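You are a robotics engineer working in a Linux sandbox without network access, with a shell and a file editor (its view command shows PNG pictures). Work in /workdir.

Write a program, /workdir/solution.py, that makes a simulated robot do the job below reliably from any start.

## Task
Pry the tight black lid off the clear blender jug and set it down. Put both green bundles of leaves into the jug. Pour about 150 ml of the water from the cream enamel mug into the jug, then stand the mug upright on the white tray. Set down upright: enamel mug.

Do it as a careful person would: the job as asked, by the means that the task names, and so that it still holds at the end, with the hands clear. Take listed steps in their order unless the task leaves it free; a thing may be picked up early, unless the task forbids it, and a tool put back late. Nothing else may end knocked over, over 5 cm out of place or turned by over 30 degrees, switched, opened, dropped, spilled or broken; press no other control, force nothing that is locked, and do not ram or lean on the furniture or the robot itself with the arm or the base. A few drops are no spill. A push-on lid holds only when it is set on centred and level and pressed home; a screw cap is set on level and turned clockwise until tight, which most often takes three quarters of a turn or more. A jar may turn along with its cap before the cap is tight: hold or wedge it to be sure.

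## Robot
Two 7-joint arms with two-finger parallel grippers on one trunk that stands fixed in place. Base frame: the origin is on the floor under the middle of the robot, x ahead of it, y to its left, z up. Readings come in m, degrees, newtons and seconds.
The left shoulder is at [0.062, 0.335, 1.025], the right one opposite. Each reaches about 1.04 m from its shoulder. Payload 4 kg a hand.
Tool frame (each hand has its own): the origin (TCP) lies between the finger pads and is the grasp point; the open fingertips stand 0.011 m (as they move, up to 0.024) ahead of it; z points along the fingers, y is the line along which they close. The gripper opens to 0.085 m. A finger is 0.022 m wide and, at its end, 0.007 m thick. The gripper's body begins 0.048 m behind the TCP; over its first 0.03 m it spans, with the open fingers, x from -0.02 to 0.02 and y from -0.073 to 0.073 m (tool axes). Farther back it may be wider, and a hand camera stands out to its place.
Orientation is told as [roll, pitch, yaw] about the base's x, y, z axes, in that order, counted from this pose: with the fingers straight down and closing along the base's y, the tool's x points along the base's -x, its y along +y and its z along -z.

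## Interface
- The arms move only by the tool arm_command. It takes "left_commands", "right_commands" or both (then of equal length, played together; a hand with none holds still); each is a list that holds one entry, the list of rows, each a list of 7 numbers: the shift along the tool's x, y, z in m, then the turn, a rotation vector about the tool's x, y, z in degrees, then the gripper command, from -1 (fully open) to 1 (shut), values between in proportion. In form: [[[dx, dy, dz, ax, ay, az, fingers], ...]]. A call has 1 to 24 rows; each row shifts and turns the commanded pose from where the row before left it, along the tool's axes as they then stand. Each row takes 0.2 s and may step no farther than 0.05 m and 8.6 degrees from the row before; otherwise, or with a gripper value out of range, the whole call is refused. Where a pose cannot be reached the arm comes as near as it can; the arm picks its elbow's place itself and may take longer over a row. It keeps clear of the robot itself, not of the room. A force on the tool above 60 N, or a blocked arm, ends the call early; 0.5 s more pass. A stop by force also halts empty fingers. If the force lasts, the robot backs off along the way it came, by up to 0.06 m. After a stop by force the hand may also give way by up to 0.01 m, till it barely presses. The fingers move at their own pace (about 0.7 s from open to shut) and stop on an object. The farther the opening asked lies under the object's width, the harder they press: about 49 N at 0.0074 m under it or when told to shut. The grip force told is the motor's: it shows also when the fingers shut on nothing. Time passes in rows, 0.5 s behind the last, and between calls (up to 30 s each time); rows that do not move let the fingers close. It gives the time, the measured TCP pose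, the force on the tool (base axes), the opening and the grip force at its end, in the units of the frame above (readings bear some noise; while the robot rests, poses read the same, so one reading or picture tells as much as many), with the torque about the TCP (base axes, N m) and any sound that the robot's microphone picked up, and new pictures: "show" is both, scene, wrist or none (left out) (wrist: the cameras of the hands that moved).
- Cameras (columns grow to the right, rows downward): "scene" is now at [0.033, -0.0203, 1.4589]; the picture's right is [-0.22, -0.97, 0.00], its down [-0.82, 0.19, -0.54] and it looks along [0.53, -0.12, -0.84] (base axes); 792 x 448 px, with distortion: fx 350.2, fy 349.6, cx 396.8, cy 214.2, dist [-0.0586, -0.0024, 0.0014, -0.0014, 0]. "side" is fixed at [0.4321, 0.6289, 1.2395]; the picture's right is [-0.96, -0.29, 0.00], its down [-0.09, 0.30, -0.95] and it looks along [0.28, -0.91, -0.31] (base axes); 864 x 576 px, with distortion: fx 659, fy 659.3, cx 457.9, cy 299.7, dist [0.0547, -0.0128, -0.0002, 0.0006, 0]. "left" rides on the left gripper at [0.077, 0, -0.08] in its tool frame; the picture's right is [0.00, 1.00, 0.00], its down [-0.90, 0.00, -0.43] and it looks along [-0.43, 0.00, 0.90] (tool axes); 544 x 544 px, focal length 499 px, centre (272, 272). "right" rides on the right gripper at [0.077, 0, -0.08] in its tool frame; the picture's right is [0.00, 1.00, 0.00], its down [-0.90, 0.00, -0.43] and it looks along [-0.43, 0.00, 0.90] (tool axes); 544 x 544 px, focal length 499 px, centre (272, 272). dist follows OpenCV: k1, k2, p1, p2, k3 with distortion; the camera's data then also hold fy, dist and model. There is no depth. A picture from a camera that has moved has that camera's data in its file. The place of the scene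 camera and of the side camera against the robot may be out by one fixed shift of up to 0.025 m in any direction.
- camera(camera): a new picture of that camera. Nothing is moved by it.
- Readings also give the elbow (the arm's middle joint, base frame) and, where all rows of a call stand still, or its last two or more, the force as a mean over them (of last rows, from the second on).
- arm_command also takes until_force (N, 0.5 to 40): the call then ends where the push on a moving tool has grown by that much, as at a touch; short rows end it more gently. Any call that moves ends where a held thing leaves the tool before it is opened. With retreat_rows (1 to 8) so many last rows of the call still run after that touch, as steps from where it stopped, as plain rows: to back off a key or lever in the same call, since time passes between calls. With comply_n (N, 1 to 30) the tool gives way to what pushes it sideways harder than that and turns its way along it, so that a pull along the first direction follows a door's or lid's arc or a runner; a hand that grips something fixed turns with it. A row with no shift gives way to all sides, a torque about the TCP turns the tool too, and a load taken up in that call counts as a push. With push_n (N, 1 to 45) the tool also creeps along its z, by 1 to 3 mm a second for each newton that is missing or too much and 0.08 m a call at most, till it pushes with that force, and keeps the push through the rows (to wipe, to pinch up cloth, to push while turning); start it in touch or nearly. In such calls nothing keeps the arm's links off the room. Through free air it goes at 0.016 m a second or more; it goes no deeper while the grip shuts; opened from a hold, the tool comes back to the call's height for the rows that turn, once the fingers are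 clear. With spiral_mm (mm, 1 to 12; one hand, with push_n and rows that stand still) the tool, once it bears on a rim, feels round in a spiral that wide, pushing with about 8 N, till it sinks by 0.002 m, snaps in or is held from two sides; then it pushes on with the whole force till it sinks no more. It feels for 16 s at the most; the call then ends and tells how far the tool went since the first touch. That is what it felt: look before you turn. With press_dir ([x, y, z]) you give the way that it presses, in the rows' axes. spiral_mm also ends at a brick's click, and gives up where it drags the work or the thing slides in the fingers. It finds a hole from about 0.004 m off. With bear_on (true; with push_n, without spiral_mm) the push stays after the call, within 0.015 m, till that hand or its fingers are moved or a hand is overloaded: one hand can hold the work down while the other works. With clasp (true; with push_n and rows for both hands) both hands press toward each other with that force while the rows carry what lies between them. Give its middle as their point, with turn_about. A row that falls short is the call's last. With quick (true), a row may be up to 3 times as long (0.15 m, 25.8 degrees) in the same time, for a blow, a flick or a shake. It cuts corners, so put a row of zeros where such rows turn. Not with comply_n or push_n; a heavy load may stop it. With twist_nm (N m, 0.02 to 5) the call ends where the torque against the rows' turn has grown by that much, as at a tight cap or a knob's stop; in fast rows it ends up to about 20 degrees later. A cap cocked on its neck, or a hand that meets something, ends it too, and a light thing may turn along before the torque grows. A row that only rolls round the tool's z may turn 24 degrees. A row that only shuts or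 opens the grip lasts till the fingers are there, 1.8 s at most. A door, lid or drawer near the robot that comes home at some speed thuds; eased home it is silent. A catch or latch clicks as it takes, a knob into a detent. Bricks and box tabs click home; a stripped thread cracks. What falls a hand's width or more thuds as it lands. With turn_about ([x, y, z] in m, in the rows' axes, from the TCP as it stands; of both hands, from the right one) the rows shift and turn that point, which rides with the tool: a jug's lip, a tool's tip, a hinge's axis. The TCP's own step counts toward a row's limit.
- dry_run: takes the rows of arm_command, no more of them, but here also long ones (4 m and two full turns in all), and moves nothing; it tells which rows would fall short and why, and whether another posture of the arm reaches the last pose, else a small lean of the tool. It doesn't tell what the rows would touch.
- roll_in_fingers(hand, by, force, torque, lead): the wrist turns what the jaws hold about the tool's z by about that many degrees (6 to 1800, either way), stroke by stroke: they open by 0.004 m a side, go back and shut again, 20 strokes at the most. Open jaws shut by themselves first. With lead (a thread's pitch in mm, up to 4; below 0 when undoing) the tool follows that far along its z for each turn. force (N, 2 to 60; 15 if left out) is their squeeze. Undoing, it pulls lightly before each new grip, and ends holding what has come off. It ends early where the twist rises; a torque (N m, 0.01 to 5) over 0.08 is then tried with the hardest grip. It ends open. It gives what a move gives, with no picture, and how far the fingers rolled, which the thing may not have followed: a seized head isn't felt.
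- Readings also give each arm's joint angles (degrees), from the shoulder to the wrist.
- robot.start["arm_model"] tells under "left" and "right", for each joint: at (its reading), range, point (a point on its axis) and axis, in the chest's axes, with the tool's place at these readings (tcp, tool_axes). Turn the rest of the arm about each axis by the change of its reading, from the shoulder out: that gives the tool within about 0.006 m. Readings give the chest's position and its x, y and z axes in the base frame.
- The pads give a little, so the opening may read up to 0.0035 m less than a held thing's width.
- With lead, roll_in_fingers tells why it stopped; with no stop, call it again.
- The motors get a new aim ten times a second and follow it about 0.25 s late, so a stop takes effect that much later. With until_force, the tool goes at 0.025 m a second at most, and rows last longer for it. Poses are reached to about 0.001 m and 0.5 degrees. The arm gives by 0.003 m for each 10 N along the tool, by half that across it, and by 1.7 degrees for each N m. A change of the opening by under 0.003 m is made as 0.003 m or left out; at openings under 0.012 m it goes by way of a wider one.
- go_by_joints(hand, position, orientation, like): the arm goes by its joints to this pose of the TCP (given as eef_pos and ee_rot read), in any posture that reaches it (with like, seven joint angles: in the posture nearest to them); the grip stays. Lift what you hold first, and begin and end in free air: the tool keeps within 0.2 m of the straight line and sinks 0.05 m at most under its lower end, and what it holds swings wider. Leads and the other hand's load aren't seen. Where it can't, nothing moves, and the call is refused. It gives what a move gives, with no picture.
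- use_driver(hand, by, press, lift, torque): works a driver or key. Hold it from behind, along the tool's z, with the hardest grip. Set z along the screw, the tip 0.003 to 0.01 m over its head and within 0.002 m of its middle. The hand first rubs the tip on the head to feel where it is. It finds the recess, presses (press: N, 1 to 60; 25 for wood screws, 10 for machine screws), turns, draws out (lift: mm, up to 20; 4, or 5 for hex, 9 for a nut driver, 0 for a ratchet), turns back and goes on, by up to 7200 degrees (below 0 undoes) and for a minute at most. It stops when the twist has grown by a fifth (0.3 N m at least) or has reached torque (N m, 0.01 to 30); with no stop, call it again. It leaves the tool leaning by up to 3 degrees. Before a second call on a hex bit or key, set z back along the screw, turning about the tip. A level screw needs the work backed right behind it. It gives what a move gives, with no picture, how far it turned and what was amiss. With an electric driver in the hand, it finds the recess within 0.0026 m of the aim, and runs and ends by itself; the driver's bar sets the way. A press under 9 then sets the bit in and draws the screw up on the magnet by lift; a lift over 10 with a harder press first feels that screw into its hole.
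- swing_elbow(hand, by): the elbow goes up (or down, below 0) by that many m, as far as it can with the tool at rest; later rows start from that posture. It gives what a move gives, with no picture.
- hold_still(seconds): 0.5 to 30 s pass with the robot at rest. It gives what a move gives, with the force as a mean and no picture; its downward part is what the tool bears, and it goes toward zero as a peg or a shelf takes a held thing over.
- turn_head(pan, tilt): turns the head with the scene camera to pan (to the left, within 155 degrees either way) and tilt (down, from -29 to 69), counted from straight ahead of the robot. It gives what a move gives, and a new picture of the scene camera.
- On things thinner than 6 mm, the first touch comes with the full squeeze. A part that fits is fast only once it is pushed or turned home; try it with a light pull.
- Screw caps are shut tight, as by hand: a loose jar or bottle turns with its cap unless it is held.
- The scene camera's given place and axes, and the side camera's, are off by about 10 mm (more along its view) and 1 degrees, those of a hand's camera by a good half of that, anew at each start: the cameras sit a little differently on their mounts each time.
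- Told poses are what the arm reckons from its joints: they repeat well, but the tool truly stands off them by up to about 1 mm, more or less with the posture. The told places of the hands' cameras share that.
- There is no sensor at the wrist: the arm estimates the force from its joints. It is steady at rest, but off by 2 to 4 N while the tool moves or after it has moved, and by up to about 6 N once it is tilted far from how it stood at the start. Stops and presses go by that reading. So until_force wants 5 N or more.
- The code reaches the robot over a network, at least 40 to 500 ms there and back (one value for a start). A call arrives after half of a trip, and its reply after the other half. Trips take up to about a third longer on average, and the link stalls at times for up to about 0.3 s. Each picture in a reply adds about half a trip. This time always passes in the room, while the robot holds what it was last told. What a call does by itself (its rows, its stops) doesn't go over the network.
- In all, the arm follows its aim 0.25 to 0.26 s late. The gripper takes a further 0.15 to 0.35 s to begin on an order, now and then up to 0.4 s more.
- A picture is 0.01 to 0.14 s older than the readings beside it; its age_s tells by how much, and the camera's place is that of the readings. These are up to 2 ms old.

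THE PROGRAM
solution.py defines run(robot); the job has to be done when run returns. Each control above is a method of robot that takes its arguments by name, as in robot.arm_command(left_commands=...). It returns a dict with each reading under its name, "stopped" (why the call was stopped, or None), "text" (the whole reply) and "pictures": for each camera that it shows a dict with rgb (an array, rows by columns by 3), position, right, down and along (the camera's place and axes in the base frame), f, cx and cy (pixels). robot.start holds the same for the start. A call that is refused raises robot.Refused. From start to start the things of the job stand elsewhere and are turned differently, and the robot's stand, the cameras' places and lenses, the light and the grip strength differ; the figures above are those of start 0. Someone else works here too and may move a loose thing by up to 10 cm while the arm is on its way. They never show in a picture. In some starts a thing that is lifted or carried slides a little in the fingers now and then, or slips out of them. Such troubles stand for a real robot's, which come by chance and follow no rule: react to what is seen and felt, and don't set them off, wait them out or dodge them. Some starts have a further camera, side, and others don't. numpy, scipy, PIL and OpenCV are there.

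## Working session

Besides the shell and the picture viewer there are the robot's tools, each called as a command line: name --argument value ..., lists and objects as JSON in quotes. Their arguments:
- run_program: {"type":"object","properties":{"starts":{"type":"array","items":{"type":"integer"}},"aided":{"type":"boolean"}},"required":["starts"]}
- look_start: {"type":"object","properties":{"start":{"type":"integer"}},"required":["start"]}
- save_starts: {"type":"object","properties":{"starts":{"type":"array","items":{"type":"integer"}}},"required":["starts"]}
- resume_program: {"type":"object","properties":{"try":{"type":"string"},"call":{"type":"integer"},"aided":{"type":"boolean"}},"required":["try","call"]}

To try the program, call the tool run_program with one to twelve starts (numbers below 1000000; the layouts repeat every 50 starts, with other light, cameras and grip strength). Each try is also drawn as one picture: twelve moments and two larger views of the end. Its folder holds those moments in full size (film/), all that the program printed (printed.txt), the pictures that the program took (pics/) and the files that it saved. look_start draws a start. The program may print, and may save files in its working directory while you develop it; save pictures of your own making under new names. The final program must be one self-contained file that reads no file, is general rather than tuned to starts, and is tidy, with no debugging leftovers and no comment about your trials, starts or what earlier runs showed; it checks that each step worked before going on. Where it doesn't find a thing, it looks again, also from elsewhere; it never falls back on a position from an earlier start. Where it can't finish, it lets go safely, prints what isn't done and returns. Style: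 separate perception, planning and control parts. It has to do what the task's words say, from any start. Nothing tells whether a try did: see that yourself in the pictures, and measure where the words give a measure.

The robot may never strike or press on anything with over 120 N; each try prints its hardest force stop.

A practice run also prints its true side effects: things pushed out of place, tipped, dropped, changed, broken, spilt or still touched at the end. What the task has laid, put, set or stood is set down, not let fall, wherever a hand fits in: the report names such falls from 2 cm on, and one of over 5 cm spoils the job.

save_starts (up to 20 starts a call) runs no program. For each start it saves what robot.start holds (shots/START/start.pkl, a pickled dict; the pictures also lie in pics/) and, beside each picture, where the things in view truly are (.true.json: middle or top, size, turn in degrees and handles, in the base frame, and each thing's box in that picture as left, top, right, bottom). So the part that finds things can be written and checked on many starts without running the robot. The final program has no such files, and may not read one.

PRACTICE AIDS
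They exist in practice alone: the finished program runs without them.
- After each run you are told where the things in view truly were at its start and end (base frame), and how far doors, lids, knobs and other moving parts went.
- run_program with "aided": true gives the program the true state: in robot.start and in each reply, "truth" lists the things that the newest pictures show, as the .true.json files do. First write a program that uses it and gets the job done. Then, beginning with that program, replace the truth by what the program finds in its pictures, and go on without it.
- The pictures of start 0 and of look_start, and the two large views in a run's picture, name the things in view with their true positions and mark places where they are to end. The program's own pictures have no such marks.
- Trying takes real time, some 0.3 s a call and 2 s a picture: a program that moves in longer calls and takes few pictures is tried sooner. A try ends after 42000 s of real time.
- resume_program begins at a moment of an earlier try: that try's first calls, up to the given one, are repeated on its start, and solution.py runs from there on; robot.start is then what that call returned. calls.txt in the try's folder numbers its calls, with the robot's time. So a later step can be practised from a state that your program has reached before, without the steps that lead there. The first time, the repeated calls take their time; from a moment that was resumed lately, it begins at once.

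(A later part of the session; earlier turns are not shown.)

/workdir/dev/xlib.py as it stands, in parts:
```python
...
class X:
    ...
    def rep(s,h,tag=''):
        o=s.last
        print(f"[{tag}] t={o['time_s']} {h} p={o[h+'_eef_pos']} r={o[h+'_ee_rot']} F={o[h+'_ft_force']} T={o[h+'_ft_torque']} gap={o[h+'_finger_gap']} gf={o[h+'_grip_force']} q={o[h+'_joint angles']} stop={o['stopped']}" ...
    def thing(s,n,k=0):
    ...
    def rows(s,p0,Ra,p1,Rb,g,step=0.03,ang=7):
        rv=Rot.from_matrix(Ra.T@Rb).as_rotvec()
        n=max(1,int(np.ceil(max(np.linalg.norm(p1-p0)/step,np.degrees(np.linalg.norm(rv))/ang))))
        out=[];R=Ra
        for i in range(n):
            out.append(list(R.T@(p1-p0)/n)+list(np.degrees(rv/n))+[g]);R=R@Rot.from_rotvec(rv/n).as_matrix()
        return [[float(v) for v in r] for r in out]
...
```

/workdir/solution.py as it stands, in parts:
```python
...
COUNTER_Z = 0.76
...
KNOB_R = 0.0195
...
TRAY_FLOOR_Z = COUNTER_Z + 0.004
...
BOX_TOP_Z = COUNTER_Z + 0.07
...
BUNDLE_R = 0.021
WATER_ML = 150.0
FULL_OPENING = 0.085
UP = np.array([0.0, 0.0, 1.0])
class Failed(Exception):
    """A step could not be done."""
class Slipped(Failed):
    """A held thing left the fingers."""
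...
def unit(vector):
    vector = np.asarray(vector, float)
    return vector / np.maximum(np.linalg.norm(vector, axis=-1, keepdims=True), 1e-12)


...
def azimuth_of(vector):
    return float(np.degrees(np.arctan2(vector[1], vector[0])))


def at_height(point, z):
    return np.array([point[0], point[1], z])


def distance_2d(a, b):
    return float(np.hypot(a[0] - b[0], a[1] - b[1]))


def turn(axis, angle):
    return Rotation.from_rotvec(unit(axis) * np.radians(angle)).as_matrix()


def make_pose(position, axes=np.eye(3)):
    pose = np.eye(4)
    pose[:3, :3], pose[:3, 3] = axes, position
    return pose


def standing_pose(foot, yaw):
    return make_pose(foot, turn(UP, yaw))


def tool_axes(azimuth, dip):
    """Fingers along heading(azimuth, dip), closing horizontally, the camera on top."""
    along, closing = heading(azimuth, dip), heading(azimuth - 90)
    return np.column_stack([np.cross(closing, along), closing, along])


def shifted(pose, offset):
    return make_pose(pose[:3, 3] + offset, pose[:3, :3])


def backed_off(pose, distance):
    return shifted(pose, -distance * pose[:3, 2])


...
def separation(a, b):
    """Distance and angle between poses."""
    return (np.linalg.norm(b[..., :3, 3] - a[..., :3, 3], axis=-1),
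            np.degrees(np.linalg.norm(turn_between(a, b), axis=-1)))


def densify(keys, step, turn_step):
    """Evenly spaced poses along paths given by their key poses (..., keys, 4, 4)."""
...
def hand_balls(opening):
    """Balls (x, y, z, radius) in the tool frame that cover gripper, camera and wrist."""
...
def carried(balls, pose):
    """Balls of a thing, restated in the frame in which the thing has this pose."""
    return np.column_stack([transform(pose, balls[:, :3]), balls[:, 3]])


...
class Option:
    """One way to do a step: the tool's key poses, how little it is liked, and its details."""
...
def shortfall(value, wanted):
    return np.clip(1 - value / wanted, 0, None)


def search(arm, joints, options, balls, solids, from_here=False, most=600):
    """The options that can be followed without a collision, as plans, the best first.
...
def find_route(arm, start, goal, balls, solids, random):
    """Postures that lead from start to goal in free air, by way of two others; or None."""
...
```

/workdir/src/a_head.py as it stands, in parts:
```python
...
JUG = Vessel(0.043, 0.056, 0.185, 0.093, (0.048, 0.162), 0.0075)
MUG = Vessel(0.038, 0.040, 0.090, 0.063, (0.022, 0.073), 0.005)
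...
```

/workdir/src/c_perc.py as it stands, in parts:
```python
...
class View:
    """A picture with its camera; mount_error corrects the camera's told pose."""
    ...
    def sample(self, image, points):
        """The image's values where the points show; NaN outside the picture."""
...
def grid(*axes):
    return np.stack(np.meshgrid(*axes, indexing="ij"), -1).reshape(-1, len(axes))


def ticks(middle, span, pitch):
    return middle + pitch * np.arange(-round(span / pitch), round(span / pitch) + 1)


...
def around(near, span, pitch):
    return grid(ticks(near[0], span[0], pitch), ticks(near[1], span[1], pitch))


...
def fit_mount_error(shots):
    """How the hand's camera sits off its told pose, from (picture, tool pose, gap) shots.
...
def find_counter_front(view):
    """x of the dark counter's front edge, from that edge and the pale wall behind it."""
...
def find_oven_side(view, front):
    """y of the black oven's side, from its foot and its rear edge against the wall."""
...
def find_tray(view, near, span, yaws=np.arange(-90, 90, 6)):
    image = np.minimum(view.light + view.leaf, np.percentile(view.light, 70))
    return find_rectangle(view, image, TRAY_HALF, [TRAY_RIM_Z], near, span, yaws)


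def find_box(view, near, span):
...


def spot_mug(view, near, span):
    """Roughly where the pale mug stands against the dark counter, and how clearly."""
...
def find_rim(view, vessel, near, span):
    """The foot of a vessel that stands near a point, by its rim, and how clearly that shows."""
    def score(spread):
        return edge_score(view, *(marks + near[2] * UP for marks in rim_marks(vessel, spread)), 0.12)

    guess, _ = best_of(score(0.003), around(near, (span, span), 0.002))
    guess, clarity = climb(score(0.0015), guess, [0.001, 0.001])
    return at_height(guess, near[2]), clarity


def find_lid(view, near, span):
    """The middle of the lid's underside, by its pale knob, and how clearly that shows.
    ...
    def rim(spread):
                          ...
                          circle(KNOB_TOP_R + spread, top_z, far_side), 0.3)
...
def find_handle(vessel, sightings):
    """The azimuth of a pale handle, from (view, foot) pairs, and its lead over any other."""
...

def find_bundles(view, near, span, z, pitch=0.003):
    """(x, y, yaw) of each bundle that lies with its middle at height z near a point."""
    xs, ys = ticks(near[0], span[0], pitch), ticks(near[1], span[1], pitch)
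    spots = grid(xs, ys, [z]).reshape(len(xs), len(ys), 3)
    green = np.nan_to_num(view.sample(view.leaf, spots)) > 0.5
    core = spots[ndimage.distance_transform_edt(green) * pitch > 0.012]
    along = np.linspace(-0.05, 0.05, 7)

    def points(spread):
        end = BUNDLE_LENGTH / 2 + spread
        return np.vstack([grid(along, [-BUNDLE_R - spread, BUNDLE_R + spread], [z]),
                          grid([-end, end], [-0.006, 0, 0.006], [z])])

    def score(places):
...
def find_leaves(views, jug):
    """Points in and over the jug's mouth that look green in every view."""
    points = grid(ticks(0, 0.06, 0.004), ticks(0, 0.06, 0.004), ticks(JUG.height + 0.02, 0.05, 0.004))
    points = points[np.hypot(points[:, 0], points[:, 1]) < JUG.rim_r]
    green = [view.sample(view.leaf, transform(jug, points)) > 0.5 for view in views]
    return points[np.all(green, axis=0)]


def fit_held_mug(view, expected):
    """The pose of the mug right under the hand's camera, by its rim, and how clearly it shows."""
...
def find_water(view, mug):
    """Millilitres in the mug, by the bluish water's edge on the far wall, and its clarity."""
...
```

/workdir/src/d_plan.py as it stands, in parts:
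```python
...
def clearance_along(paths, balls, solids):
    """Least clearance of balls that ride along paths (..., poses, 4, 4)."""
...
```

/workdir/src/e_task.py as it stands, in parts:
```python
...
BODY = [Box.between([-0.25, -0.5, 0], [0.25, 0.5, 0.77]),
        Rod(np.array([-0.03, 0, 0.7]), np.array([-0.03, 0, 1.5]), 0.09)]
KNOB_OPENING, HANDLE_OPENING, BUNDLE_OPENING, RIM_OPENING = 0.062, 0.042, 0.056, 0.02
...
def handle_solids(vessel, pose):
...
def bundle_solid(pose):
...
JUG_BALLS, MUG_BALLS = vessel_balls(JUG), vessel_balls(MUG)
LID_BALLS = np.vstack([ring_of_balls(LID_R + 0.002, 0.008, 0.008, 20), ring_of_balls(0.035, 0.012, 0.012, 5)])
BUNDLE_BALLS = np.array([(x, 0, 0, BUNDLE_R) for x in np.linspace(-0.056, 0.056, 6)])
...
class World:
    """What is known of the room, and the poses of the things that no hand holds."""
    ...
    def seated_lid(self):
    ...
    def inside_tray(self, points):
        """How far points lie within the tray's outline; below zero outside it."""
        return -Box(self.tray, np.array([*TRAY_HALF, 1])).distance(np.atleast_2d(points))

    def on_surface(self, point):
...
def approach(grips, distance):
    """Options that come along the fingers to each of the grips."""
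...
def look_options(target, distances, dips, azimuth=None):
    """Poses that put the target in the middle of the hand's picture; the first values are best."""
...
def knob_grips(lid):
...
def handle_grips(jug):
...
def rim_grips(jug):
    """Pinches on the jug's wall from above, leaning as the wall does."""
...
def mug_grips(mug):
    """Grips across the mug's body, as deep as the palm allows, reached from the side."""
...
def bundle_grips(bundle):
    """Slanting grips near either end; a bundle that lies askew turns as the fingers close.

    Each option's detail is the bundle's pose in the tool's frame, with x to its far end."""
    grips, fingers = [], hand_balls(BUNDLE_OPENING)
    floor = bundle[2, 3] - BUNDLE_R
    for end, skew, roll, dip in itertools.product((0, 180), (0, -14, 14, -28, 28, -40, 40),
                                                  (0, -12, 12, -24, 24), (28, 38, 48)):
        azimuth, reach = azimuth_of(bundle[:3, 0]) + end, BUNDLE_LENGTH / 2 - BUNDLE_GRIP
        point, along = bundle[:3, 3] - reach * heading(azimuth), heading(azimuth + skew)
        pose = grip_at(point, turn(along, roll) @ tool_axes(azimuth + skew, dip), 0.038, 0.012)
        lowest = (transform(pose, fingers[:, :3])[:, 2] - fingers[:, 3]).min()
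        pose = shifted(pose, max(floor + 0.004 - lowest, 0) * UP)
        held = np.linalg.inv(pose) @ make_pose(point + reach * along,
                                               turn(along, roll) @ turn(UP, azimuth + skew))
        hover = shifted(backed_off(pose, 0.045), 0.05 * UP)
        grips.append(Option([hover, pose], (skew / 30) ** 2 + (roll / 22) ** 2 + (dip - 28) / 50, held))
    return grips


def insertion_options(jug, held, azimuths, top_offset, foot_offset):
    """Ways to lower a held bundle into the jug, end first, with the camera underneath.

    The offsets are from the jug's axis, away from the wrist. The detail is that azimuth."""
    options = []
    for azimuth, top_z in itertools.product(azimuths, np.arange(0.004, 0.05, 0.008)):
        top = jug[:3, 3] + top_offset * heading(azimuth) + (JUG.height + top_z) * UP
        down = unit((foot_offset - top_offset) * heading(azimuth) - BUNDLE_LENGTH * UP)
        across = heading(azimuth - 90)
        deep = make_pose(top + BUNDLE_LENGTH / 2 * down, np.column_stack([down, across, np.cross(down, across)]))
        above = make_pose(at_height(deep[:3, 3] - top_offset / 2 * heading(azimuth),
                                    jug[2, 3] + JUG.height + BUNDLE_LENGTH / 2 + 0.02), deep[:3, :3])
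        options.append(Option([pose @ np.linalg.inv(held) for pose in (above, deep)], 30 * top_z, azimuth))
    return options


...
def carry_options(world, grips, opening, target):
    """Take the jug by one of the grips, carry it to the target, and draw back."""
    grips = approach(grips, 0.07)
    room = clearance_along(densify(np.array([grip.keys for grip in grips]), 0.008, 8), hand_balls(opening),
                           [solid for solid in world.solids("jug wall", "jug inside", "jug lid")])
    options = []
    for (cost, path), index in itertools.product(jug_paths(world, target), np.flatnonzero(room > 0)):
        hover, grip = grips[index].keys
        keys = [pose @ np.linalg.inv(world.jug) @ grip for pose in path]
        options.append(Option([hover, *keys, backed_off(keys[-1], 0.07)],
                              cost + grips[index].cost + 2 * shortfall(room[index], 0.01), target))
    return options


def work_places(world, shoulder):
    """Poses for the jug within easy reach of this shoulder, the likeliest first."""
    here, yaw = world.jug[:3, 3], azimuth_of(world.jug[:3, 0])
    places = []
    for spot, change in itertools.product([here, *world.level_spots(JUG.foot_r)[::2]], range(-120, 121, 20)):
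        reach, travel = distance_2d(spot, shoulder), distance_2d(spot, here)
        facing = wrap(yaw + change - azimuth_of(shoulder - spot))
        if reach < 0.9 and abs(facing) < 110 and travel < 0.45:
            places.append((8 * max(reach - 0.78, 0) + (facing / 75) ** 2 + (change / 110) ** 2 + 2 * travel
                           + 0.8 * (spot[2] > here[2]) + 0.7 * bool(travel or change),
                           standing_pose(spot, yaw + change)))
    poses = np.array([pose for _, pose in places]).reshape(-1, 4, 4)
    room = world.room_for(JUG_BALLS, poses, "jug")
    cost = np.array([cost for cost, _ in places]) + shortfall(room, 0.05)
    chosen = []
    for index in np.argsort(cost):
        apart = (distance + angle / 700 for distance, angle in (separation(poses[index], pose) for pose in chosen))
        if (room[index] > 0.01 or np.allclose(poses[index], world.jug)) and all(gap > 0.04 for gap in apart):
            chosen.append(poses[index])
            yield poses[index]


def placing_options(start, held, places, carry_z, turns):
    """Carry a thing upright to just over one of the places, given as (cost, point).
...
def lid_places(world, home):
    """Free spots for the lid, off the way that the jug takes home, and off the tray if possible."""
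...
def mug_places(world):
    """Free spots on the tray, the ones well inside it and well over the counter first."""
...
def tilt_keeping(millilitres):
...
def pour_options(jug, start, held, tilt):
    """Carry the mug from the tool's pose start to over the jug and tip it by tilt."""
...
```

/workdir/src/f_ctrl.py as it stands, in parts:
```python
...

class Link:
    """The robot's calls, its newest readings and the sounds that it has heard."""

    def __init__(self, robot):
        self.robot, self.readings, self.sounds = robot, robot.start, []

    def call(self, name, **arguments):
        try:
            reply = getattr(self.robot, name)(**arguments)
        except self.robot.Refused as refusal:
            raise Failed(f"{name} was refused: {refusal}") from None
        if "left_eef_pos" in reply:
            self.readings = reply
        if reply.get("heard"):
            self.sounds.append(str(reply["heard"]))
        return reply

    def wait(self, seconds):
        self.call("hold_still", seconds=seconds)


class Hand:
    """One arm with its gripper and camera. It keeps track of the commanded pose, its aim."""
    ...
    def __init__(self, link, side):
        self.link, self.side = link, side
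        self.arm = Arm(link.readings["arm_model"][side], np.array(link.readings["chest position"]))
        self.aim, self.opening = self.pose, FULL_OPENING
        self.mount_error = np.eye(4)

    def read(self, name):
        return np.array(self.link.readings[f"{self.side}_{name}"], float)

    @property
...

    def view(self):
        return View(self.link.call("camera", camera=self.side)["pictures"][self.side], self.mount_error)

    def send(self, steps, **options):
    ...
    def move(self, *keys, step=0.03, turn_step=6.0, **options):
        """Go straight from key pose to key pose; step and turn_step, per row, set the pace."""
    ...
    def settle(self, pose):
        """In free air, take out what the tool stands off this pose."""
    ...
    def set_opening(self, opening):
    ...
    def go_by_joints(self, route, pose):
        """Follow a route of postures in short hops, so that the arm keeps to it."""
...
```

```bash
cd /workdir && python3 - <<'E'
s=open('src/f_ctrl.py').read()
s=s.replace('''        self.mount_error = np.eye(4)

''','''        self.mount_error = np.eye(4)
        self.load, self.held = None, None          # what it holds, and that thing's pose in the tool
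        self.way_out = None                        # where to draw back to from among the things

''')
s=s.replace('''    def view(self):''','''    def take(self, load, pose):
        self.load, self.held = load, np.linalg.inv(self.pose) @ pose

    def view(self):''')
s+='''
    def feel_way(self, *keys):
        """Move among the things; a touch ends the step."""
        if self.move(*keys, step=0.005, turn_step=2, until_force=9):
            raise Failed(f"the {self.side} hand touched something on its way")

    def shut_on(self, load, pose, width, tolerance=0.005):
        self.set_opening(max(width - 0.012, 0))
        if abs(self.gap - width) > tolerance or self.squeeze < 15:
            raise Failed(f"the fingers did not close on the {load}")
        self.take(load, pose)

    def squeeze_gently(self, force):
        """Close in the smallest steps until a soft thing is felt, then hold it with this force."""
        while self.squeeze < 2.5:
            if self.opening < 0.022:
                raise Failed("the fingers closed on nothing")
            self.set_opening(self.opening - 0.0032)
        if self.squeeze < force - 2:
            opening = self.opening - (force - self.squeeze) / SQUEEZE_PER_METRE
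            self.set_opening(opening + 0.0035)
            self.set_opening(opening)

    def lower_to_touch(self, drop):
        """Lower a held thing until it rests; it is expected to after this drop."""
        level = self.aim[2, 3] - drop
        if drop > 0.008:
            self.move(shifted(self.aim, (0.006 - drop) * UP), step=0.004, until_force=6)
        for _ in range(4):
            before = self.aim[2, 3]
            if not self.move(shifted(self.aim, -0.03 * UP), step=0.0014, until_force=5):
                break
            if self.aim[2, 3] < level + 0.002 or self.aim[2, 3] > before - 0.002:
                return
        raise Failed("nothing was felt under the held thing")

    def let_go(self, opening):
        self.load, self.held = None, None
        self.set_opening(min(opening, FULL_OPENING))

    def draw_back(self):
        way_out, self.way_out = self.way_out, None
        if way_out is not None:
            self.move(way_out, step=0.012, turn_step=3)
'''
s=s.replace('''class Link:''','''SQUEEZE_PER_METRE = 4500.0


class Link:''')
open('src/f_ctrl.py','w').write(s)
E
cat > src/g_base.py <<'E'


class Workspace:
    """The two hands and the world's model: going places and finding things."""

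    def __init__(self, robot):
        self.link = Link(robot)
        self.left, self.right = Hand(self.link, "left"), Hand(self.link, "right")
        self.world = World()
        self.random = np.random.default_rng(0)

    # ---- going places ----

    def other_arm(self, hand):
        other = self.left if hand is self.right else self.right
        return other.arm.solids(other.joints, other.gap)

    def balls(self, hand):
        """The hand as it is, with what it holds."""
        load = {"lid": LID_BALLS, "mug": MUG_BALLS, "bundle": BUNDLE_BALLS}.get(hand.load)
        return np.vstack([hand_balls(hand.gap)] + ([] if load is None else [carried(load, hand.held)]))

    def travel(self, hand, plans, what):
        """Go through free air to the start of the first plan that has a way there."""
        hand.draw_back()
        solids = self.world.solids() + BODY + self.other_arm(hand)
        for plan in itertools.islice(plans, 6):
            route = find_route(hand.arm, hand.joints, plan.first, self.balls(hand), solids, self.random)
            if route:
                hand.go_by_joints(route, plan.keys[0])
                return plan
        raise Failed(f"the {hand.side} arm has no way to {what}")

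    def reach(self, hand, options, what, without=(), from_here=False):
        """Choose one of the options and, unless it starts from here, go to its start."""
        solids = self.world.solids(*without) + BODY + self.other_arm(hand)
        plans = search(hand.arm, hand.joints, options, self.balls(hand), solids, from_here)
        plan = next(plans, None) if from_here else self.travel(hand, plans, what)
        if plan is None:
            raise Failed(f"the {hand.side} arm has no way to {what}")
        return plan

    def park(self, hand):
        """Take the hand out to its side, where its camera sees only the floor."""
        side = 1 if hand is self.left else -1
        pose = make_pose([0.24, 0.9 * side, 1.08], tool_axes(72 * side, 45))
        if separation(hand.pose, pose)[0] > 0.02:
            self.reach(hand, [Option([pose])], "its resting place")

    def calibrate(self, hand):
        self.park(hand)
        shots = []
        for opening in (0.025, 0.06, FULL_OPENING):
            hand.set_opening(opening)
            shots.append((hand.picture(), hand.pose, hand.gap))
        hand.mount_error = fit_mount_error(shots)

    # ---- finding things ----

    def look(self, hand, target, distances, dips, azimuth=None):
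        hand.draw_back()
        if not hand.load and hand.opening < FULL_OPENING:
            hand.set_opening(FULL_OPENING)
        self.reach(hand, look_options(target, distances, dips, azimuth), "a place to look from")
        return hand.view()

    def overview(self, pan=-5):
        """The head's view of the whole counter, with free hands out of the way."""
        for hand in (self.left, self.right):
            if not hand.load:
                self.park(hand)
        return View(self.link.call("turn_head", pan=pan, tilt=42)["pictures"]["scene"])

    def locate(self, name, near, spot, inspect):
        """Inspect the place where a thing should be; failing that, spot it anew from the head."""
        for pan, dips in ((-5, (85, 75, 65, 55)), (8, (70, 60, 80, 50)), (-18, (55, 45, 65))):
            for fresh in ([False, True] if near is not None else [True]):
                near = spot(self.overview(pan)) if fresh else near
                found = None if near is None else inspect(near, dips)
                if found is not None:
                    return found
            near = None
        raise Failed(f"the {name} was not found")

    @property
    def counter(self):
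        """The middle of the counter's free part, and its half size."""
        return (self.world.front + 0.22, self.world.oven_side + 0.55), (0.21, 0.58)

    def with_handle(self, hand, vessel, view, foot):
        """A vessel's pose, with more looks from the side until its handle is beyond doubt."""
        sightings = [(view, foot)]
        for azimuth in (0, -45, 45, None):
            yaw, lead = find_handle(vessel, sightings)
            if lead > 0.35:
                return standing_pose(foot, yaw)
            if azimuth is not None:
                middle = foot + 0.7 * vessel.height * UP
                sightings.append((self.look(hand, middle, (0.36, 0.42), (50, 60), azimuth), foot))
        return None

    def locate_room(self):
        view = self.overview()
        self.world.front = find_counter_front(view)
        self.world.oven_side = find_oven_side(view, self.world.front) + 0.04
        middle, half = self.counter
        tray, _ = find_tray(view, middle, half)
        box, _ = find_box(view, (middle[0], 0.4), (0.15, 0.3))
        self.world.mug = make_pose(at_height(spot_mug(view, middle, half)[0], COUNTER_Z))
        self.world.jug = make_pose(at_height(self.spot_jug(view), COUNTER_Z))
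        self.world.tray = standing_pose(at_height(tray, TRAY_FLOOR_Z), tray[2])

        corner = np.array([self.world.front + 0.25, self.world.oven_side + 0.2, COUNTER_Z])
        view = self.look(self.right, corner, (0.58, 0.64), (55, 60), -15)
        self.world.front = find_counter_front(view)
        self.world.oven_side = find_oven_side(view, self.world.front)
        box, _ = find_box(self.look(self.left, at_height(box, BOX_TOP_Z), (0.45, 0.5), (70, 60, 50)),
                          box, (0.06, 0.06))
        self.world.box = standing_pose(at_height(box, COUNTER_Z), box[2])

    def locate_tray(self):
        def inspect(near, dips):
            view = self.look(self.left, at_height(near, COUNTER_Z), (0.52, 0.58, 0.46), np.array(dips) - 10)
            place, clarity = find_tray(view, near, (0.12, 0.12))
            return standing_pose(at_height(place, TRAY_FLOOR_Z), place[2]) if clarity > 0.3 else None

        self.world.tray = self.locate("tray", self.world.tray[:3, 3],
                                      lambda view: find_tray(view, *self.counter)[0], inspect)

    def spot_jug(self, view):
        middle, half = self.counter
        if self.world.lid_on:
            return find_lid(view, at_height(middle, COUNTER_Z + JUG.height), half)[0]
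        return find_rim(view, JUG, at_height(middle, COUNTER_Z), half)[0]

    def sight_jug(self, view, near, span):
        """The jug's foot if it shows clearly in this view, else None."""
        if self.world.lid_on:
            place, clarity = find_lid(view, near + JUG.height * UP, (span, span))
            return self.world.on_surface(place) if clarity > 0.33 else None
        place, clarity = find_rim(view, JUG, near, (span, span))
        return self.world.on_surface(place) if clarity > 0.25 else None

    def locate_jug(self):
        def inspect(near, dips):
            near = self.world.on_surface(near)
            self.world.jug = make_pose(near, self.world.jug[:3, :3])
            view = self.look(self.right, near + (JUG.height + 0.015) * UP, (0.27, 0.23, 0.32), dips)
            foot = self.sight_jug(view, near, 0.12)
            return None if foot is None else self.with_handle(self.right, JUG, view, foot)

        self.world.jug = self.locate("jug", self.world.jug[:3, 3], self.spot_jug, inspect)

    def locate_mug(self):
        def inspect(near, dips):
            near = self.world.on_surface(near)
            self.world.mug = make_pose(near, self.world.mug[:3, :3])
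            view = self.look(self.left, near + MUG.height * UP, (0.26, 0.22, 0.32), dips)
            foot, clarity = find_rim(view, MUG, near, (0.12, 0.12))
            return self.with_handle(self.left, MUG, view, foot) if clarity > 0.45 else None

        self.world.mug = self.locate("mug", self.world.mug[:3, 3],
                                     lambda view: spot_mug(view, *self.counter)[0], inspect)

    def sight_bundles(self, view, near, half):
        """The poses of the bundles that lie about; what shows through the jug doesn't count."""
        height = self.world.on_surface(near)[2] + BUNDLE_R
        places = find_bundles(view, at_height(near, height), half, self.world.jug)
        return [standing_pose(self.world.on_surface(place) + BUNDLE_R * UP, place[2]) for place in places]

    def locate_bundles(self, hand):
        def middle_of(poses):
            close = [pose[:3, 3] for pose in poses if distance_2d(pose[:3, 3], poses[0][:3, 3]) < 0.12]
            return np.mean(close, axis=0) if close else None

        def inspect(near, dips):
            view = self.look(hand, near, (0.3, 0.26, 0.36), dips)
            poses = self.sight_bundles(view, near, (0.2, 0.2))
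            return poses or None

        self.world.bundles = self.locate("bundle", middle_of(self.world.bundles),
                                         lambda view: middle_of(self.sight_bundles(view, *self.counter)), inspect)
E
cat > src/h_job.py <<'E'


# ======================================================================================
# The job
# ======================================================================================

def first(plans):
    return next(iter(plans), None)


class Job(Workspace):
    """The steps of the job. Each starts from what is in hand, so it can be tried again."""

    def __init__(self, robot):
        super().__init__(robot)
        self.home = None               # where the jug belongs, once the robot has moved it
        self.loaded = []               # for each bundle in the jug, the azimuth it was put in at
        self.water_at_start = None

    def survey(self):
        for hand in (self.right, self.left):
            self.calibrate(hand)
        self.locate_room()
        self.locate_jug()
        self.world.surveyed = True
        self.locate_mug()
        self.park(self.right)
        self.locate_tray()
        self.locate_bundles(self.left)

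    @staticmethod
    def confirm(name, found, expected):
        """How far a thing is seen off its expected place, if that is little enough to go on."""
        if found is None or distance_2d(found, expected) > 0.012:
            raise Failed(f"the {name} is not where it was")
        return at_height(found - expected, 0)

    # ---- moving the jug ----

    def carry_plans(self, world, targets, others=()):
        grips, opening = ((knob_grips(world.seated_lid), KNOB_OPENING) if world.lid_on
                          else (rim_grips(world.jug), RIM_OPENING))
        solids = world.solids("jug") + BODY + list(others)
        for target in targets:
            yield from search(self.right.arm, self.right.joints, carry_options(world, grips, opening, target),
                              hand_balls(opening), solids)

    def carry_jug(self, plans):
        """Carry the jug low over the counter: by the knob while the lid is on, else by the rim."""
        hand, world = self.right, self.world
        opening, width = (KNOB_OPENING, 2 * KNOB_R) if world.lid_on else (RIM_OPENING, JUG.wall)
        plan = self.travel(hand, plans, "the jug")
        hand.set_opening(max(opening, 0.06))
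        offset = self.confirm("jug", self.sight_jug(hand.view(), world.jug[:3, 3], 0.03), world.jug[:3, 3])
        hover, grip, raised, *onward, _, _ = plan.keys
        hand.set_opening(opening)
        hand.way_out = hover
        hand.move(shifted(hover, offset))
        hand.feel_way(shifted(grip, offset))
        world.jug = shifted(world.jug, offset)
        hand.shut_on("jug", world.jug, width)
        self.home = world.jug if self.home is None else self.home
        self.link.sounds.clear()
        try:
            for key in (shifted(raised, offset), *onward):
                hand.move(key, step=0.008, turn_step=4)
                if world.lid_on and any("pop" in sound for sound in self.link.sounds):
                    return self.lid_came_off()
            hand.lower_to_touch(hand.aim[2, 3] - plan.keys[-2][2, 3])
        finally:
            if hand.load == "jug":
                pose = hand.pose @ hand.held
                world.jug = standing_pose(world.on_surface(pose[:3, 3]), azimuth_of(pose[:3, 0]))
                hand.way_out = backed_off(hand.pose, 0.07)
        hand.let_go(opening)
        self.locate_jug()

    def workable(self, place):
        """Whether all that is left to do can be done with the jug here, and it can go home."""
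        world = replace(self.world, jug=place)
        opened = replace(world, lid_on=False)
        home = self.world.jug if self.home is None else self.home
        return ((not world.lid_on or first(self.pry_plans(world)))
                and (np.allclose(place, home) or first(self.carry_plans(opened, near_home(home))))
                and (len(self.loaded) == 2 or first(self.bundle_plans(opened, self.left)))
                and first(self.mug_plans(opened)))

    def bring_jug(self):
        """Move the jug to where the left hand can work on it, unless it stands there."""
        for place in itertools.islice(work_places(self.world, self.left.arm.shoulder), 40):
            if np.allclose(place, self.world.jug):
                if self.workable(place):
                    return
            elif first(self.carry_plans(self.world, [place])) and self.workable(place):
                self.park(self.left)
                return self.carry_jug(self.carry_plans(self.world, [place], self.other_arm(self.right)))
        raise Failed("there is no place to work on the jug")

    def return_jug(self):
        if self.home is None:
            return
        self.park(self.left)
        watch = self.watch_jug()
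        self.locate_jug()
        self.world.leaves = find_leaves([watch, self.right.view()], self.world.jug)
        for _ in range(3):
            distance, angle = separation(self.world.jug, self.home)
            if distance < 0.025 and angle < 22:
                return
            self.carry_jug(self.carry_plans(self.world, near_home(self.home), self.other_arm(self.right)))
        raise Failed("the jug is not back in its place")

    def watch_jug(self):
        """Have the right hand's camera on the open jug, and take the jug's place from it."""
        for _ in range(2):
            near = self.world.jug[:3, 3]
            view = self.look(self.right, near + JUG.height * UP, (0.36, 0.42, 0.3), (45, 55, 65), 45)
            foot = self.sight_jug(view, near, 0.03)
            if foot is not None and distance_2d(foot, near) < 0.012:
                self.world.jug = make_pose(foot, self.world.jug[:3, :3])
                return view
            self.locate_jug()
        raise Failed("the open jug does not show from the side")

    def confirm_jug(self):
        near = self.world.jug[:3, 3]
        return self.confirm("jug", self.sight_jug(self.right.view(), near, 0.03), near)

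    # ---- the lid ----

    def pry_plans(self, world):
        """Plans for the left hand on the jug's handle; their detail is one for the right on the knob."""
        left, right = self.left, self.right
        for hold in search(left.arm, left.joints, approach(handle_grips(world.jug), 0.07),
                           hand_balls(HANDLE_OPENING), world.solids("jug handle") + BODY):
            solids = world.solids("jug lid", "jug inside") + BODY + left.arm.solids(hold.last, HANDLE_OPENING)
            options = [replace(option, keys=[*option.keys, shifted(option.keys[1], 0.05 * UP)])
                       for option in approach(knob_grips(world.seated_lid), 0.07)]
            pulls = search(right.arm, right.joints, options, hand_balls(KNOB_OPENING), solids)
            pulls = list(itertools.islice(pulls, 6))
            if pulls:
                yield replace(hold, detail=pulls)

    def pry_lid(self):
        """Hold the jug down by its handle and work the lid off by its knob."""
        left, right, world = self.left, self.right, self.world
        if world.lid_on:
            self.locate_jug()
            self.bring_jug()
        if not world.lid_on:
            return
        self.park(right)
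        left.set_opening(HANDLE_OPENING)
        right.set_opening(KNOB_OPENING)
        hold = self.travel(left, self.pry_plans(world), "the jug's handle")
        pull = self.travel(right, iter(hold.detail), "the lid")
        left.way_out, right.way_out = hold.keys[0], pull.keys[0]
        left.feel_way(shifted(hold.keys[1], self.confirm_jug()))
        left.shut_on("handle", world.jug, 2 * JUG.bar_r)
        offset = self.confirm_jug()
        world.jug = shifted(world.jug, offset)
        right.move(shifted(pull.keys[0], offset))
        right.feel_way(shifted(pull.keys[1], offset))
        right.shut_on("jug", world.jug, 2 * KNOB_R)

        self.link.sounds.clear()
        seated, resting = right.aim, right.read("ft_force")[2]
        for rise in np.arange(0.003, 0.05, 0.003):
            right.move(shifted(seated, rise * UP), step=0.0015)
            if any("pop" in sound for sound in self.link.sounds):
                return self.lid_came_off()
            if resting - right.read("ft_force")[2] > 48:
                break
        right.move(seated, step=0.003)
        raise Failed("the lid did not come off")

    def lid_came_off(self):
        left, right = self.left, self.right
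        self.world.lid_on, right.way_out = False, None
        right.load, right.held = "lid", shifted(right.held, JUG.height * right.held[:3, 2])
        clear = self.world.seated_lid[2, 3] + 0.03 - (right.aim @ right.held)[2, 3]
        right.move(shifted(right.aim, max(clear, 0.005) * UP), step=0.006)
        if left.load:
            left.let_go(HANDLE_OPENING)
            left.draw_back()

    def set_lid_down(self):
        hand, world = self.right, self.world
        if hand.load == "lid":
            places = lid_places(world, world.jug if self.home is None else self.home)
            options = placing_options(hand.aim, hand.held, places[:150], 0, (0, -30, 30, -60, 60))
            plan = self.reach(hand, options, "a place for the lid", from_here=True)
            hand.move(*plan.keys[1:-1], step=0.015, turn_step=4)
            hand.lower_to_touch(0.012)
            world.lid, hand.way_out = make_pose(plan.detail), plan.keys[-1]
            hand.let_go(KNOB_OPENING)
            hand.draw_back()
            self.confirm("lid", find_lid(hand.view(), plan.detail, (0.03, 0.03))[0], plan.detail)
        self.locate_jug()

    # ---- the bundles ----

    def insertions(self, world, hand, held):
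        """The first bundle is leant on the far wall, to leave the near side to the second."""
        if self.loaded:
            return insertion_options(world.jug, held, self.loaded[0] + np.array([0, -15, 15]), -0.022, -0.024)
        return insertion_options(world.jug, held, range(-90, 16, 15), 0.024, 0.014)

    def bundle_plans(self, world, hand, others=()):
        """Plans for taking a bundle in a way that lets it be put into the jug."""
        options = [option for bundle in world.bundles for option in fitting_grips(world, bundle)]
        insertable = {}
        for plan in search(hand.arm, hand.joints, options, hand_balls(BUNDLE_OPENING),
                           world.solids("bundles") + BODY + list(others)):
            held = plan.detail[1]
            slant = round(held[0, 0], 2)
            if slant not in insertable:
                insertable[slant] = first(search(hand.arm, plan.last, self.insertions(world, hand, held),
                                                 hand_balls(0.046), world.solids("jug inside") + BODY + list(others)))
            if insertable[slant]:
                yield plan

    def take_bundle(self, hand):
        world = self.world
        self.locate_bundles(hand)
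        hand.set_opening(BUNDLE_OPENING)
        plan = self.travel(hand, self.bundle_plans(world, hand, self.other_arm(hand)), "a bundle")
        (bundle, held), (hover, grip) = plan.detail, plan.keys
        seen = [pose[:3, 3] for pose in self.sight_bundles(hand.view(), bundle[:3, 3], (0.15, 0.15))]
        self.confirm("bundle", min(seen, key=lambda point: distance_2d(point, bundle[:3, 3]), default=None),
                     bundle[:3, 3])
        hand.way_out = hover
        hand.feel_way(grip)
        hand.squeeze_gently(11)
        hand.load, hand.held, hand.way_out = "bundle", held, None
        world.bundles = [pose for pose in world.bundles if pose is not bundle]
        hand.move(shifted(grip, 0.03 * UP), shifted(hover, 0.04 * UP), step=0.012)
        if hand.squeeze < 2.5:
            raise Slipped("the bundle stayed behind")

    def load_bundle(self):
        hand, world = self.left, self.world
        self.watch_jug()
        if hand.load != "bundle":
            self.take_bundle(hand)
        solids = world.solids("jug inside") + BODY + self.other_arm(hand)
        plan = self.travel(hand, search(hand.arm, hand.joints, self.insertions(world, hand, hand.held),
                                        hand_balls(hand.gap + 0.008), solids), "the jug's mouth")
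        above, deep = (shifted(key, offset) for offset in [self.confirm_jug()] for key in plan.keys)
        hand.way_out = above
        hand.move(deep, step=0.005, until_force=6)
        if hand.aim[2, 3] > deep[2, 3] + 0.05:
            raise Failed("the bundle did not go in")
        hand.let_go(hand.gap + 0.008)
        self.loaded.append(plan.detail)
        self.link.wait(0.5)
        hand.draw_back()

    # ---- the water ----

    def mug_plans(self, world, others=()):
        """Plans for taking the mug in a way that lets it be poured from and stood on the tray."""
        arm, fingers = self.left.arm, hand_balls(FULL_OPENING)
        solids = world.solids("mug", "bundles") + BODY + list(others)
        for plan in itertools.islice(search(arm, self.left.joints, mug_grips(world.mug), fingers,
                                            solids + handle_solids(MUG, world.mug)), 12):
            held, start = np.linalg.inv(plan.keys[1]) @ world.mug, shifted(plan.keys[1], 0.02 * UP)
            balls = np.vstack([fingers, carried(MUG_BALLS, held)])
            pour = first(search(arm, plan.last, pour_options(world.jug, start, held, 78), balls, solids, True))
            if pour and first(search(arm, pour.first, self.mug_placings(world, start, held), balls, solids, True)):
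                yield plan

    @staticmethod
    def mug_placings(world, start, held):
        return placing_options(start, held, mug_places(world)[::2], 0.85, (0, 30, -30, 60, -60, 90))

    def take_mug(self):
        hand, world = self.left, self.world
        self.locate_mug()
        hand.set_opening(FULL_OPENING)
        plan = self.travel(hand, self.mug_plans(world, self.other_arm(hand)), "the mug")
        hand.way_out = plan.keys[0]
        hand.settle(plan.keys[0])
        foot, clarity = find_rim(hand.view(), MUG, world.mug[:3, 3], (0.03, 0.03))
        offset = self.confirm("mug", foot if clarity > 0.3 else None, world.mug[:3, 3])
        hand.move(shifted(plan.keys[0], offset))
        hand.feel_way(shifted(plan.keys[1], offset))
        hand.shut_on("mug", shifted(world.mug, offset), 0.079, 0.004)
        hand.way_out, world.mug = None, None
        hand.move(shifted(hand.aim, 0.02 * UP), step=0.005)

    def measure_water(self):
        """Find how the mug sits in the fingers, and how much is in it."""
        hand = self.left
        self.link.wait(1.5)
        view = hand.view()
        mug, clarity = fit_held_mug(view, hand.pose @ hand.held)
        amount, contrast = find_water(view, mug)
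        if clarity < 0.15 or contrast < 0.02:
            raise Failed("the water's level does not show")
        hand.take("mug", mug)
        return amount

    def pour_water(self):
        hand, world = self.left, self.world
        watch = self.watch_jug()
        self.locate_jug()
        world.leaves = find_leaves([watch, self.right.view()], world.jug)
        self.watch_jug()
        if hand.load != "mug":
            self.take_mug()
        amount = self.measure_water()
        self.water_at_start = amount if self.water_at_start is None else self.water_at_start
        to_keep = max(self.water_at_start - WATER_ML, 0)
        plan = self.reach(hand, pour_options(world.jug, hand.aim, hand.held, tilt_keeping(to_keep) + 4),
                          "pour", from_here=True)
        pour, lag = plan.detail, 0.0
        hand.move(*plan.keys[1:3], step=0.015, turn_step=3)
        for reserve in (45, 0, 0, 0):
            if amount < to_keep + 8:
                break
            pour.point, pour.held = pour.point + self.confirm_jug(), hand.held
            brim, tilt = max(tilt_keeping(amount) - 8, 4), tilt_keeping(to_keep + reserve) + lag
            angles = [*np.arange(0, brim, 4), *np.arange(brim, tilt, 0.6), tilt]
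            hand.move(*map(pour.tool_pose, angles))
            self.link.wait(2.5)
            hand.move(*map(pour.tool_pose, np.linspace(tilt, 0, 16)))
            amount = self.measure_water()
            lag = tilt - tilt_keeping(amount)
        print(f"Poured about {self.water_at_start - amount:.0f} ml.")

    def stand_mug(self):
        hand, world = self.left, self.world
        plan = self.reach(hand, self.mug_placings(world, hand.aim, hand.held), "the tray", from_here=True)
        hand.move(*plan.keys[1:-1], step=0.015, turn_step=3)
        hand.lower_to_touch(0.012)
        world.mug, hand.way_out = hand.pose @ hand.held, backed_off(hand.pose, 0.07)
        hand.let_go(FULL_OPENING)
        hand.draw_back()

    def clear_hands(self):
        for hand in (self.left, self.right):
            self.park(hand)

    def recover(self):
        for hand in (self.right, self.left):
            if hand.load in ("jug", "handle") or (hand.load and hand.squeeze < 2):
                hand.let_go(hand.gap + 0.02)
            if not hand.load and hand.squeeze > 2:
                hand.let_go(hand.gap + 0.02)
            hand.draw_back()

    def attempt(self, step):
        for tries_left in (2, 1, 0):
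            try:
                return step()
            except Failed as trouble:
                print(f"{step.__name__}: {trouble}")
                self.recover()
                if not tries_left:
                    raise


def run(robot):
    job = Job(robot)
    for step in (job.survey, job.pry_lid, job.set_lid_down, job.load_bundle, job.load_bundle,
                 job.pour_water, job.stand_mug, job.return_jug, job.clear_hands):
        try:
            job.attempt(step)
        except Failed:
            print("Not done:", step.__name__)
            return
E
python3 - <<'E'
s=open('/workdir/src/f_ctrl.py').read()
s=s.replace('''    def view(self):
        return View(self.link.call("camera", camera=self.side)["pictures"][self.side], self.mount_error)
''','''    def picture(self):
        return self.link.call("camera", camera=self.side)["pictures"][self.side]

    def view(self):
        return View(self.picture(), self.mount_error)
''')
open('/workdir/src/f_ctrl.py','w').write(s)
s=open('/workdir/src/c_perc.py').read()
s=s.replace('around(near, (span, span), 0.002))\n    guess, clarity','around(near, span, 0.002))\n    guess, clarity')
s=s.replace('''def find_bundles(view, near, span, z, pitch=0.003):
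    """(x, y, yaw) of each bundle that lies with its middle at height z near a point."""
    xs, ys = ticks(near[0], span[0], pitch), ticks(near[1], span[1], pitch)
    spots = grid(xs, ys, [z]).reshape(len(xs), len(ys), 3)
    green = np.nan_to_num(view.sample(view.leaf, spots)) > 0.5
''','''def find_bundles(view, near, span, jug, pitch=0.003):
    """(x, y, yaw) of each bundle that lies near a point and at its height, outside the jug."""
    xs, ys, z = ticks(near[0], span[0], pitch), ticks(near[1], span[1], pitch), near[2]
    spots = grid(xs, ys, [z]).reshape(len(xs), len(ys), 3)
    green = np.nan_to_num(view.sample(view.leaf, spots)) > 0.5
    for height in np.linspace(0.03, JUG.height + 0.03, 7):
        offsets = np.cross(jug[:3, 3] + height * UP - view.eye, unit(spots - view.eye))
        green &= np.linalg.norm(offsets, axis=-1) > JUG.rim_r
''')
open('/workdir/src/c_perc.py','w').write(s)
s=open('/workdir/src/e_task.py').read()
s=s.replace('''def insertion_options''','''def fitting_grips(world, bundle):
    """Those grips whose fingers miss the other bundle; the detail is (bundle, held pose)."""
    grips = bundle_grips(bundle)
    room = clearance_along(densify(np.array([grip.keys for grip in grips]), 0.012, 8), hand_balls(BUNDLE_OPENING),
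                           [bundle_solid(pose) for pose in world.bundles if pose is not bundle])
    return [Option(grip.keys, grip.cost + 0.7 * shortfall(gap, 0.006), (bundle, grip.detail))
            for grip, gap in zip(grips, room) if gap > -0.006]


def insertion_options''')
s=s.replace('''def work_places''','''def near_home(home):
    """Poses that count as the jug's own place, the nearest first."""
    return [make_pose(home[:3, 3] + offset, turn(UP, change) @ home[:3, :3])
            for offset in ([0, 0.004, 0], [-0.008, 0.015, 0]) for change in (0, -15, 15)]


def work_places''')
open('/workdir/src/e_task.py','w').write(s)
E
cat > dev/overlay.py <<'E'


# ---------------- development overlay ----------------
import pickle,time,warnings,sys,traceback
warnings.simplefilter('ignore')
np.set_printoptions(precision=4,suppress=True,linewidth=200)
LOG=open('log.txt','w');REC=[];TRUTH={};ST={'n':0,'job':None,'cpu':time.process_time()}
def log(*a):
    j=ST['job'];t=j.link.readings.get('time_s',0) if j else 0
    print(f"[{ST['n']} t={t:.0f}]",*a,file=LOG,flush=True)
def short(v):
    if isinstance(v,View): return f'view{v.n}'
    if isinstance(v,np.ndarray) and v.shape==(4,4):
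        z=v[:3,2];return f'P({v[0,3]:.3f},{v[1,3]:.3f},{v[2,3]:.3f} x@{azimuth_of(v[:3,0]):.0f} z@{azimuth_of(z):.0f}/{-np.degrees(np.arcsin(z[2])):.0f})'
    if isinstance(v,np.ndarray): return str(v) if v.size<10 else f'arr{v.shape}'
    if isinstance(v,(list,tuple)): return '['+', '.join(short(x) for x in v[:6])+']'
    if isinstance(v,(float,np.floating)): return f'{v:.4g}'
    if isinstance(v,Vessel): return 'JUG' if v is JUG else 'MUG'
    if isinstance(v,Pour): return f'pour az{v.azimuth} pt{v.point}'
    if isinstance(v,Plan): return f'plan c={v.cost:.2f} {short(v.keys)} q={v.first.round()} {short(v.detail) if not isinstance(v.detail,list) else ""}'
    if isinstance(v,Hand): return v.side
    return str(v)[:60]
def note(o):
    out=[];nb=0
    for t in o.get('truth') or []:
        k=t['name']
        if not any(w in k for w in('blender jug','blender lid','bundle','enamel','draining')): continue
        v=np.array([*t.get('centre',t.get('top')),t.get('yaw',0),t.get('tilt',0)],float)
        if 'bundle' in k:
            seen=TRUTH.setdefault('bundles',[])
            if not any(np.abs(v[:3]-s[:3]).max()<0.004 for s in seen): out.append(f'bundle {v}');seen.append(v)
            continue
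        if k not in TRUTH or np.abs((TRUTH[k]-v)*[1,1,1,.001,.001]).max()>0.0025: out.append(f'{k} {v}');TRUTH[k]=v
    if out: log('   TRUTH',*out)
_call=Link.call
def call(self,name,**a):
    ST['n']+=1
    r=_call(self,name,**a);note(r)
    if name=='arm_command':
        s='left' if 'left_commands' in a else 'right';rows=a[s+'_commands'][0]
        if ST.get('verbose',1): log('    ',s[0],len(rows),'p',np.array(r[s+'_eef_pos']),'F',r[s+'_ft_force'],'open %.4f'%((1-rows[0][6])/2*.085),'gap',r[s+'_finger_gap'],r[s+'_grip_force'],r['stopped'] or '',r.get('heard') or '')
    elif r.get('stopped') or r.get('heard'): log('    ',name,r.get('stopped'),r.get('heard'))
    return r
Link.call=call
_vinit=View.__init__
def vinit(self,picture,mount_error=np.eye(4)):
    _vinit(self,picture,mount_error);self.n=ST['n']
    self.src=(dict(picture,rgb=cv2.imencode('.png',np.asarray(picture['rgb']))[1]),mount_error)
View.__init__=vinit
def pack(v):
    if isinstance(v,View): return ('VIEW',v.n,v.src)
    if isinstance(v,Vessel): return 'JUG' if v is JUG else 'MUG'
    if isinstance(v,(list,tuple)): return [pack(x) for x in v]
    return v
def spy(name):
    f=globals()[name]
    def g(*a,**k):
        r=f(*a,**k);log('  ',name,short(a[:3]),'->',short(r));REC.append((name,pack(a),pack(r),{k:np.copy(v) for k,v in TRUTH.items()}));return r
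    globals()[name]=g
for _n in 'find_counter_front find_oven_side find_tray find_box spot_mug find_rim find_lid find_handle find_bundles find_leaves fit_held_mug find_water'.split(): spy(_n)
def spym(cls,name,enter=False):
    f=getattr(cls,name)
    def g(self,*a,**k):
        if enter: log('==',name)
        c=time.process_time();r=f(self,*a,**k)
        if not enter: log(' ',name,short([x for x in a if isinstance(x,(str,Hand,np.ndarray))]),'->',short(r),'cpu %.1f'%(time.process_time()-c))
        return r
    g.__name__=name;setattr(cls,name,g)
for _n in 'survey pry_lid set_lid_down load_bundle pour_water stand_mug return_jug recover carry_jug take_bundle take_mug'.split(): spym(Job,_n,True)
for _n in 'travel workable measure_water'.split(): spym(Job,_n)
_reach=Job.reach
def reach(self,hand,options,what,without=(),from_here=False):
    r=_reach(self,hand,options,what,without,from_here)
    if from_here: log('  reach',what,short(r))
    return r
Job.reach=reach
_jinit=Job.__init__
def jinit(self,robot):
    _jinit(self,robot);ST['job']=self;note(robot.start)
Job.__init__=jinit
_print=print
def print(*a,**k):
    if 'file' not in k: log('PRINT',*a);_print(f"[{ST['n']}]",*a)
    else: _print(*a,**k)
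_run=run
def run(robot):
    try: _run(robot)
    except Exception: print(traceback.format_exc()[-900:])
    pickle.dump(REC,open('rec.pkl','wb'));log('cpu total',time.process_time()-ST['cpu'])
E
cat > build.sh <<'E'
#!/bin/bash
cd /workdir; cat src/[a-z]_*.py "$@" > solution.py; python3 -m py_compile solution.py && wc -l solution.py
E
chmod +x build.sh; ./build.sh dev/overlay.py; python3 -m pyflakes --version
```

```text
2004 solution.py
python3.13: No module named pyflakes
```

run_program --starts '[9]' --aided true

```text
start 9: the program ran to its end; ended at 522 s after 229 calls; force stops 0; side effects: blender jug was pushed out of place; pandan bundle is still touched; picture: runs/015_start9/film.png
truly, at the start (base frame, m): blender jug middle [0.635, -0.24, 0.853], turned 61.0 degrees; pandan bundle middle [0.673, 0.232, 0.787], turned -172.0 degrees; pandan bundle middle [0.678, 0.172, 0.783], turned -164.0 degrees; enamel cup middle [0.582, 0.41, 0.805], turned 94.0 degrees; draining tray top [0.691, 0.096, 0.764], turned -172.0 degrees; blender lid middle [0.623, -0.261, 0.963], turned 61.0 degrees; pandan tea box middle [0.655, -0.515, 1.197], turned 0.0 degrees; blender rotor middle [0.623, -0.261, 0.783], turned to 0.0 degrees (shut 0.0, open 360.0)
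truly, at the end (base frame, m): blender jug middle [0.599, -0.267, 0.853], turned 100.0 degrees; pandan bundle middle [0.643, 0.23, 0.911], turned -173.0 degrees; pandan bundle middle [0.609, -0.316, 0.854], turned -24.0 degrees; enamel cup middle [0.582, 0.41, 0.805], turned 94.0 degrees; draining tray top [0.691, 0.096, 0.764], turned -172.0 degrees; draining tray middle [0.691, 0.096, 0.768], turned -172.0 degrees; pandan tea box middle [0.655, -0.515, 1.197], turned 0.0 degrees; oven door middle [0.608, -0.696, 0.981], turned to 0.0 degrees (shut 0.0, open 88.0); blender rotor middle [0.603, -0.29, 0.783], turned to -0.6 degrees (shut 0.0, open 360.0); waffle maker middle [0.775, -0.63, 1.204], turned -90.0 degrees; sideboard top drawer middle [0.694, 0.025, 0.587], slid to 0.0 (shut 0.0, open 0.28); waffle maker lid middle [0.778, -0.63, 1.251], turned to -0.0 degrees (shut 0.0, open 95.0); wooden tray middle [0.76, 0.569, 0.795], turned 0.0 degrees
truly, parts that move: blender rotor turns from 0 (shut) to 360 (open) degrees: 0 at the start, -0.6 to 0 on the way, -0.6 at the end; oven door turns from 0 (shut) to 88 (open) degrees: 0 at the start, 0 to 0 on the way, 0 at the end; waffle maker lid turns from 0 (shut) to 95 (open) degrees: -0 at the start, -0 to -0 on the way, -0 at the end; oven timer turns from 0 (shut) to 270 (open) degrees: 0 at the start, 0 to 0 on the way, 0 at the end; sideboard top drawer slides from 0 (shut) to 280 (open) mm: 0 at the start, 0 to 0 on the way, 0 at the end; waffle maker socket switch turns from -7 (shut) to 7 (open) degrees: -7 at the start, -7 to -7 on the way, -7 at the end; oven socket switch turns from -7 (shut) to 7 (open) degrees: 7 at the start, 7 to 7 on the way, 7 at the end
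[178] load_bundle: the open jug does not show from the side
[210] load_bundle: the open jug does not show from the side
[229] load_bundle: go_by_joints was refused: it found no way there; nothing moved
[229] Not done: load_bundle
```

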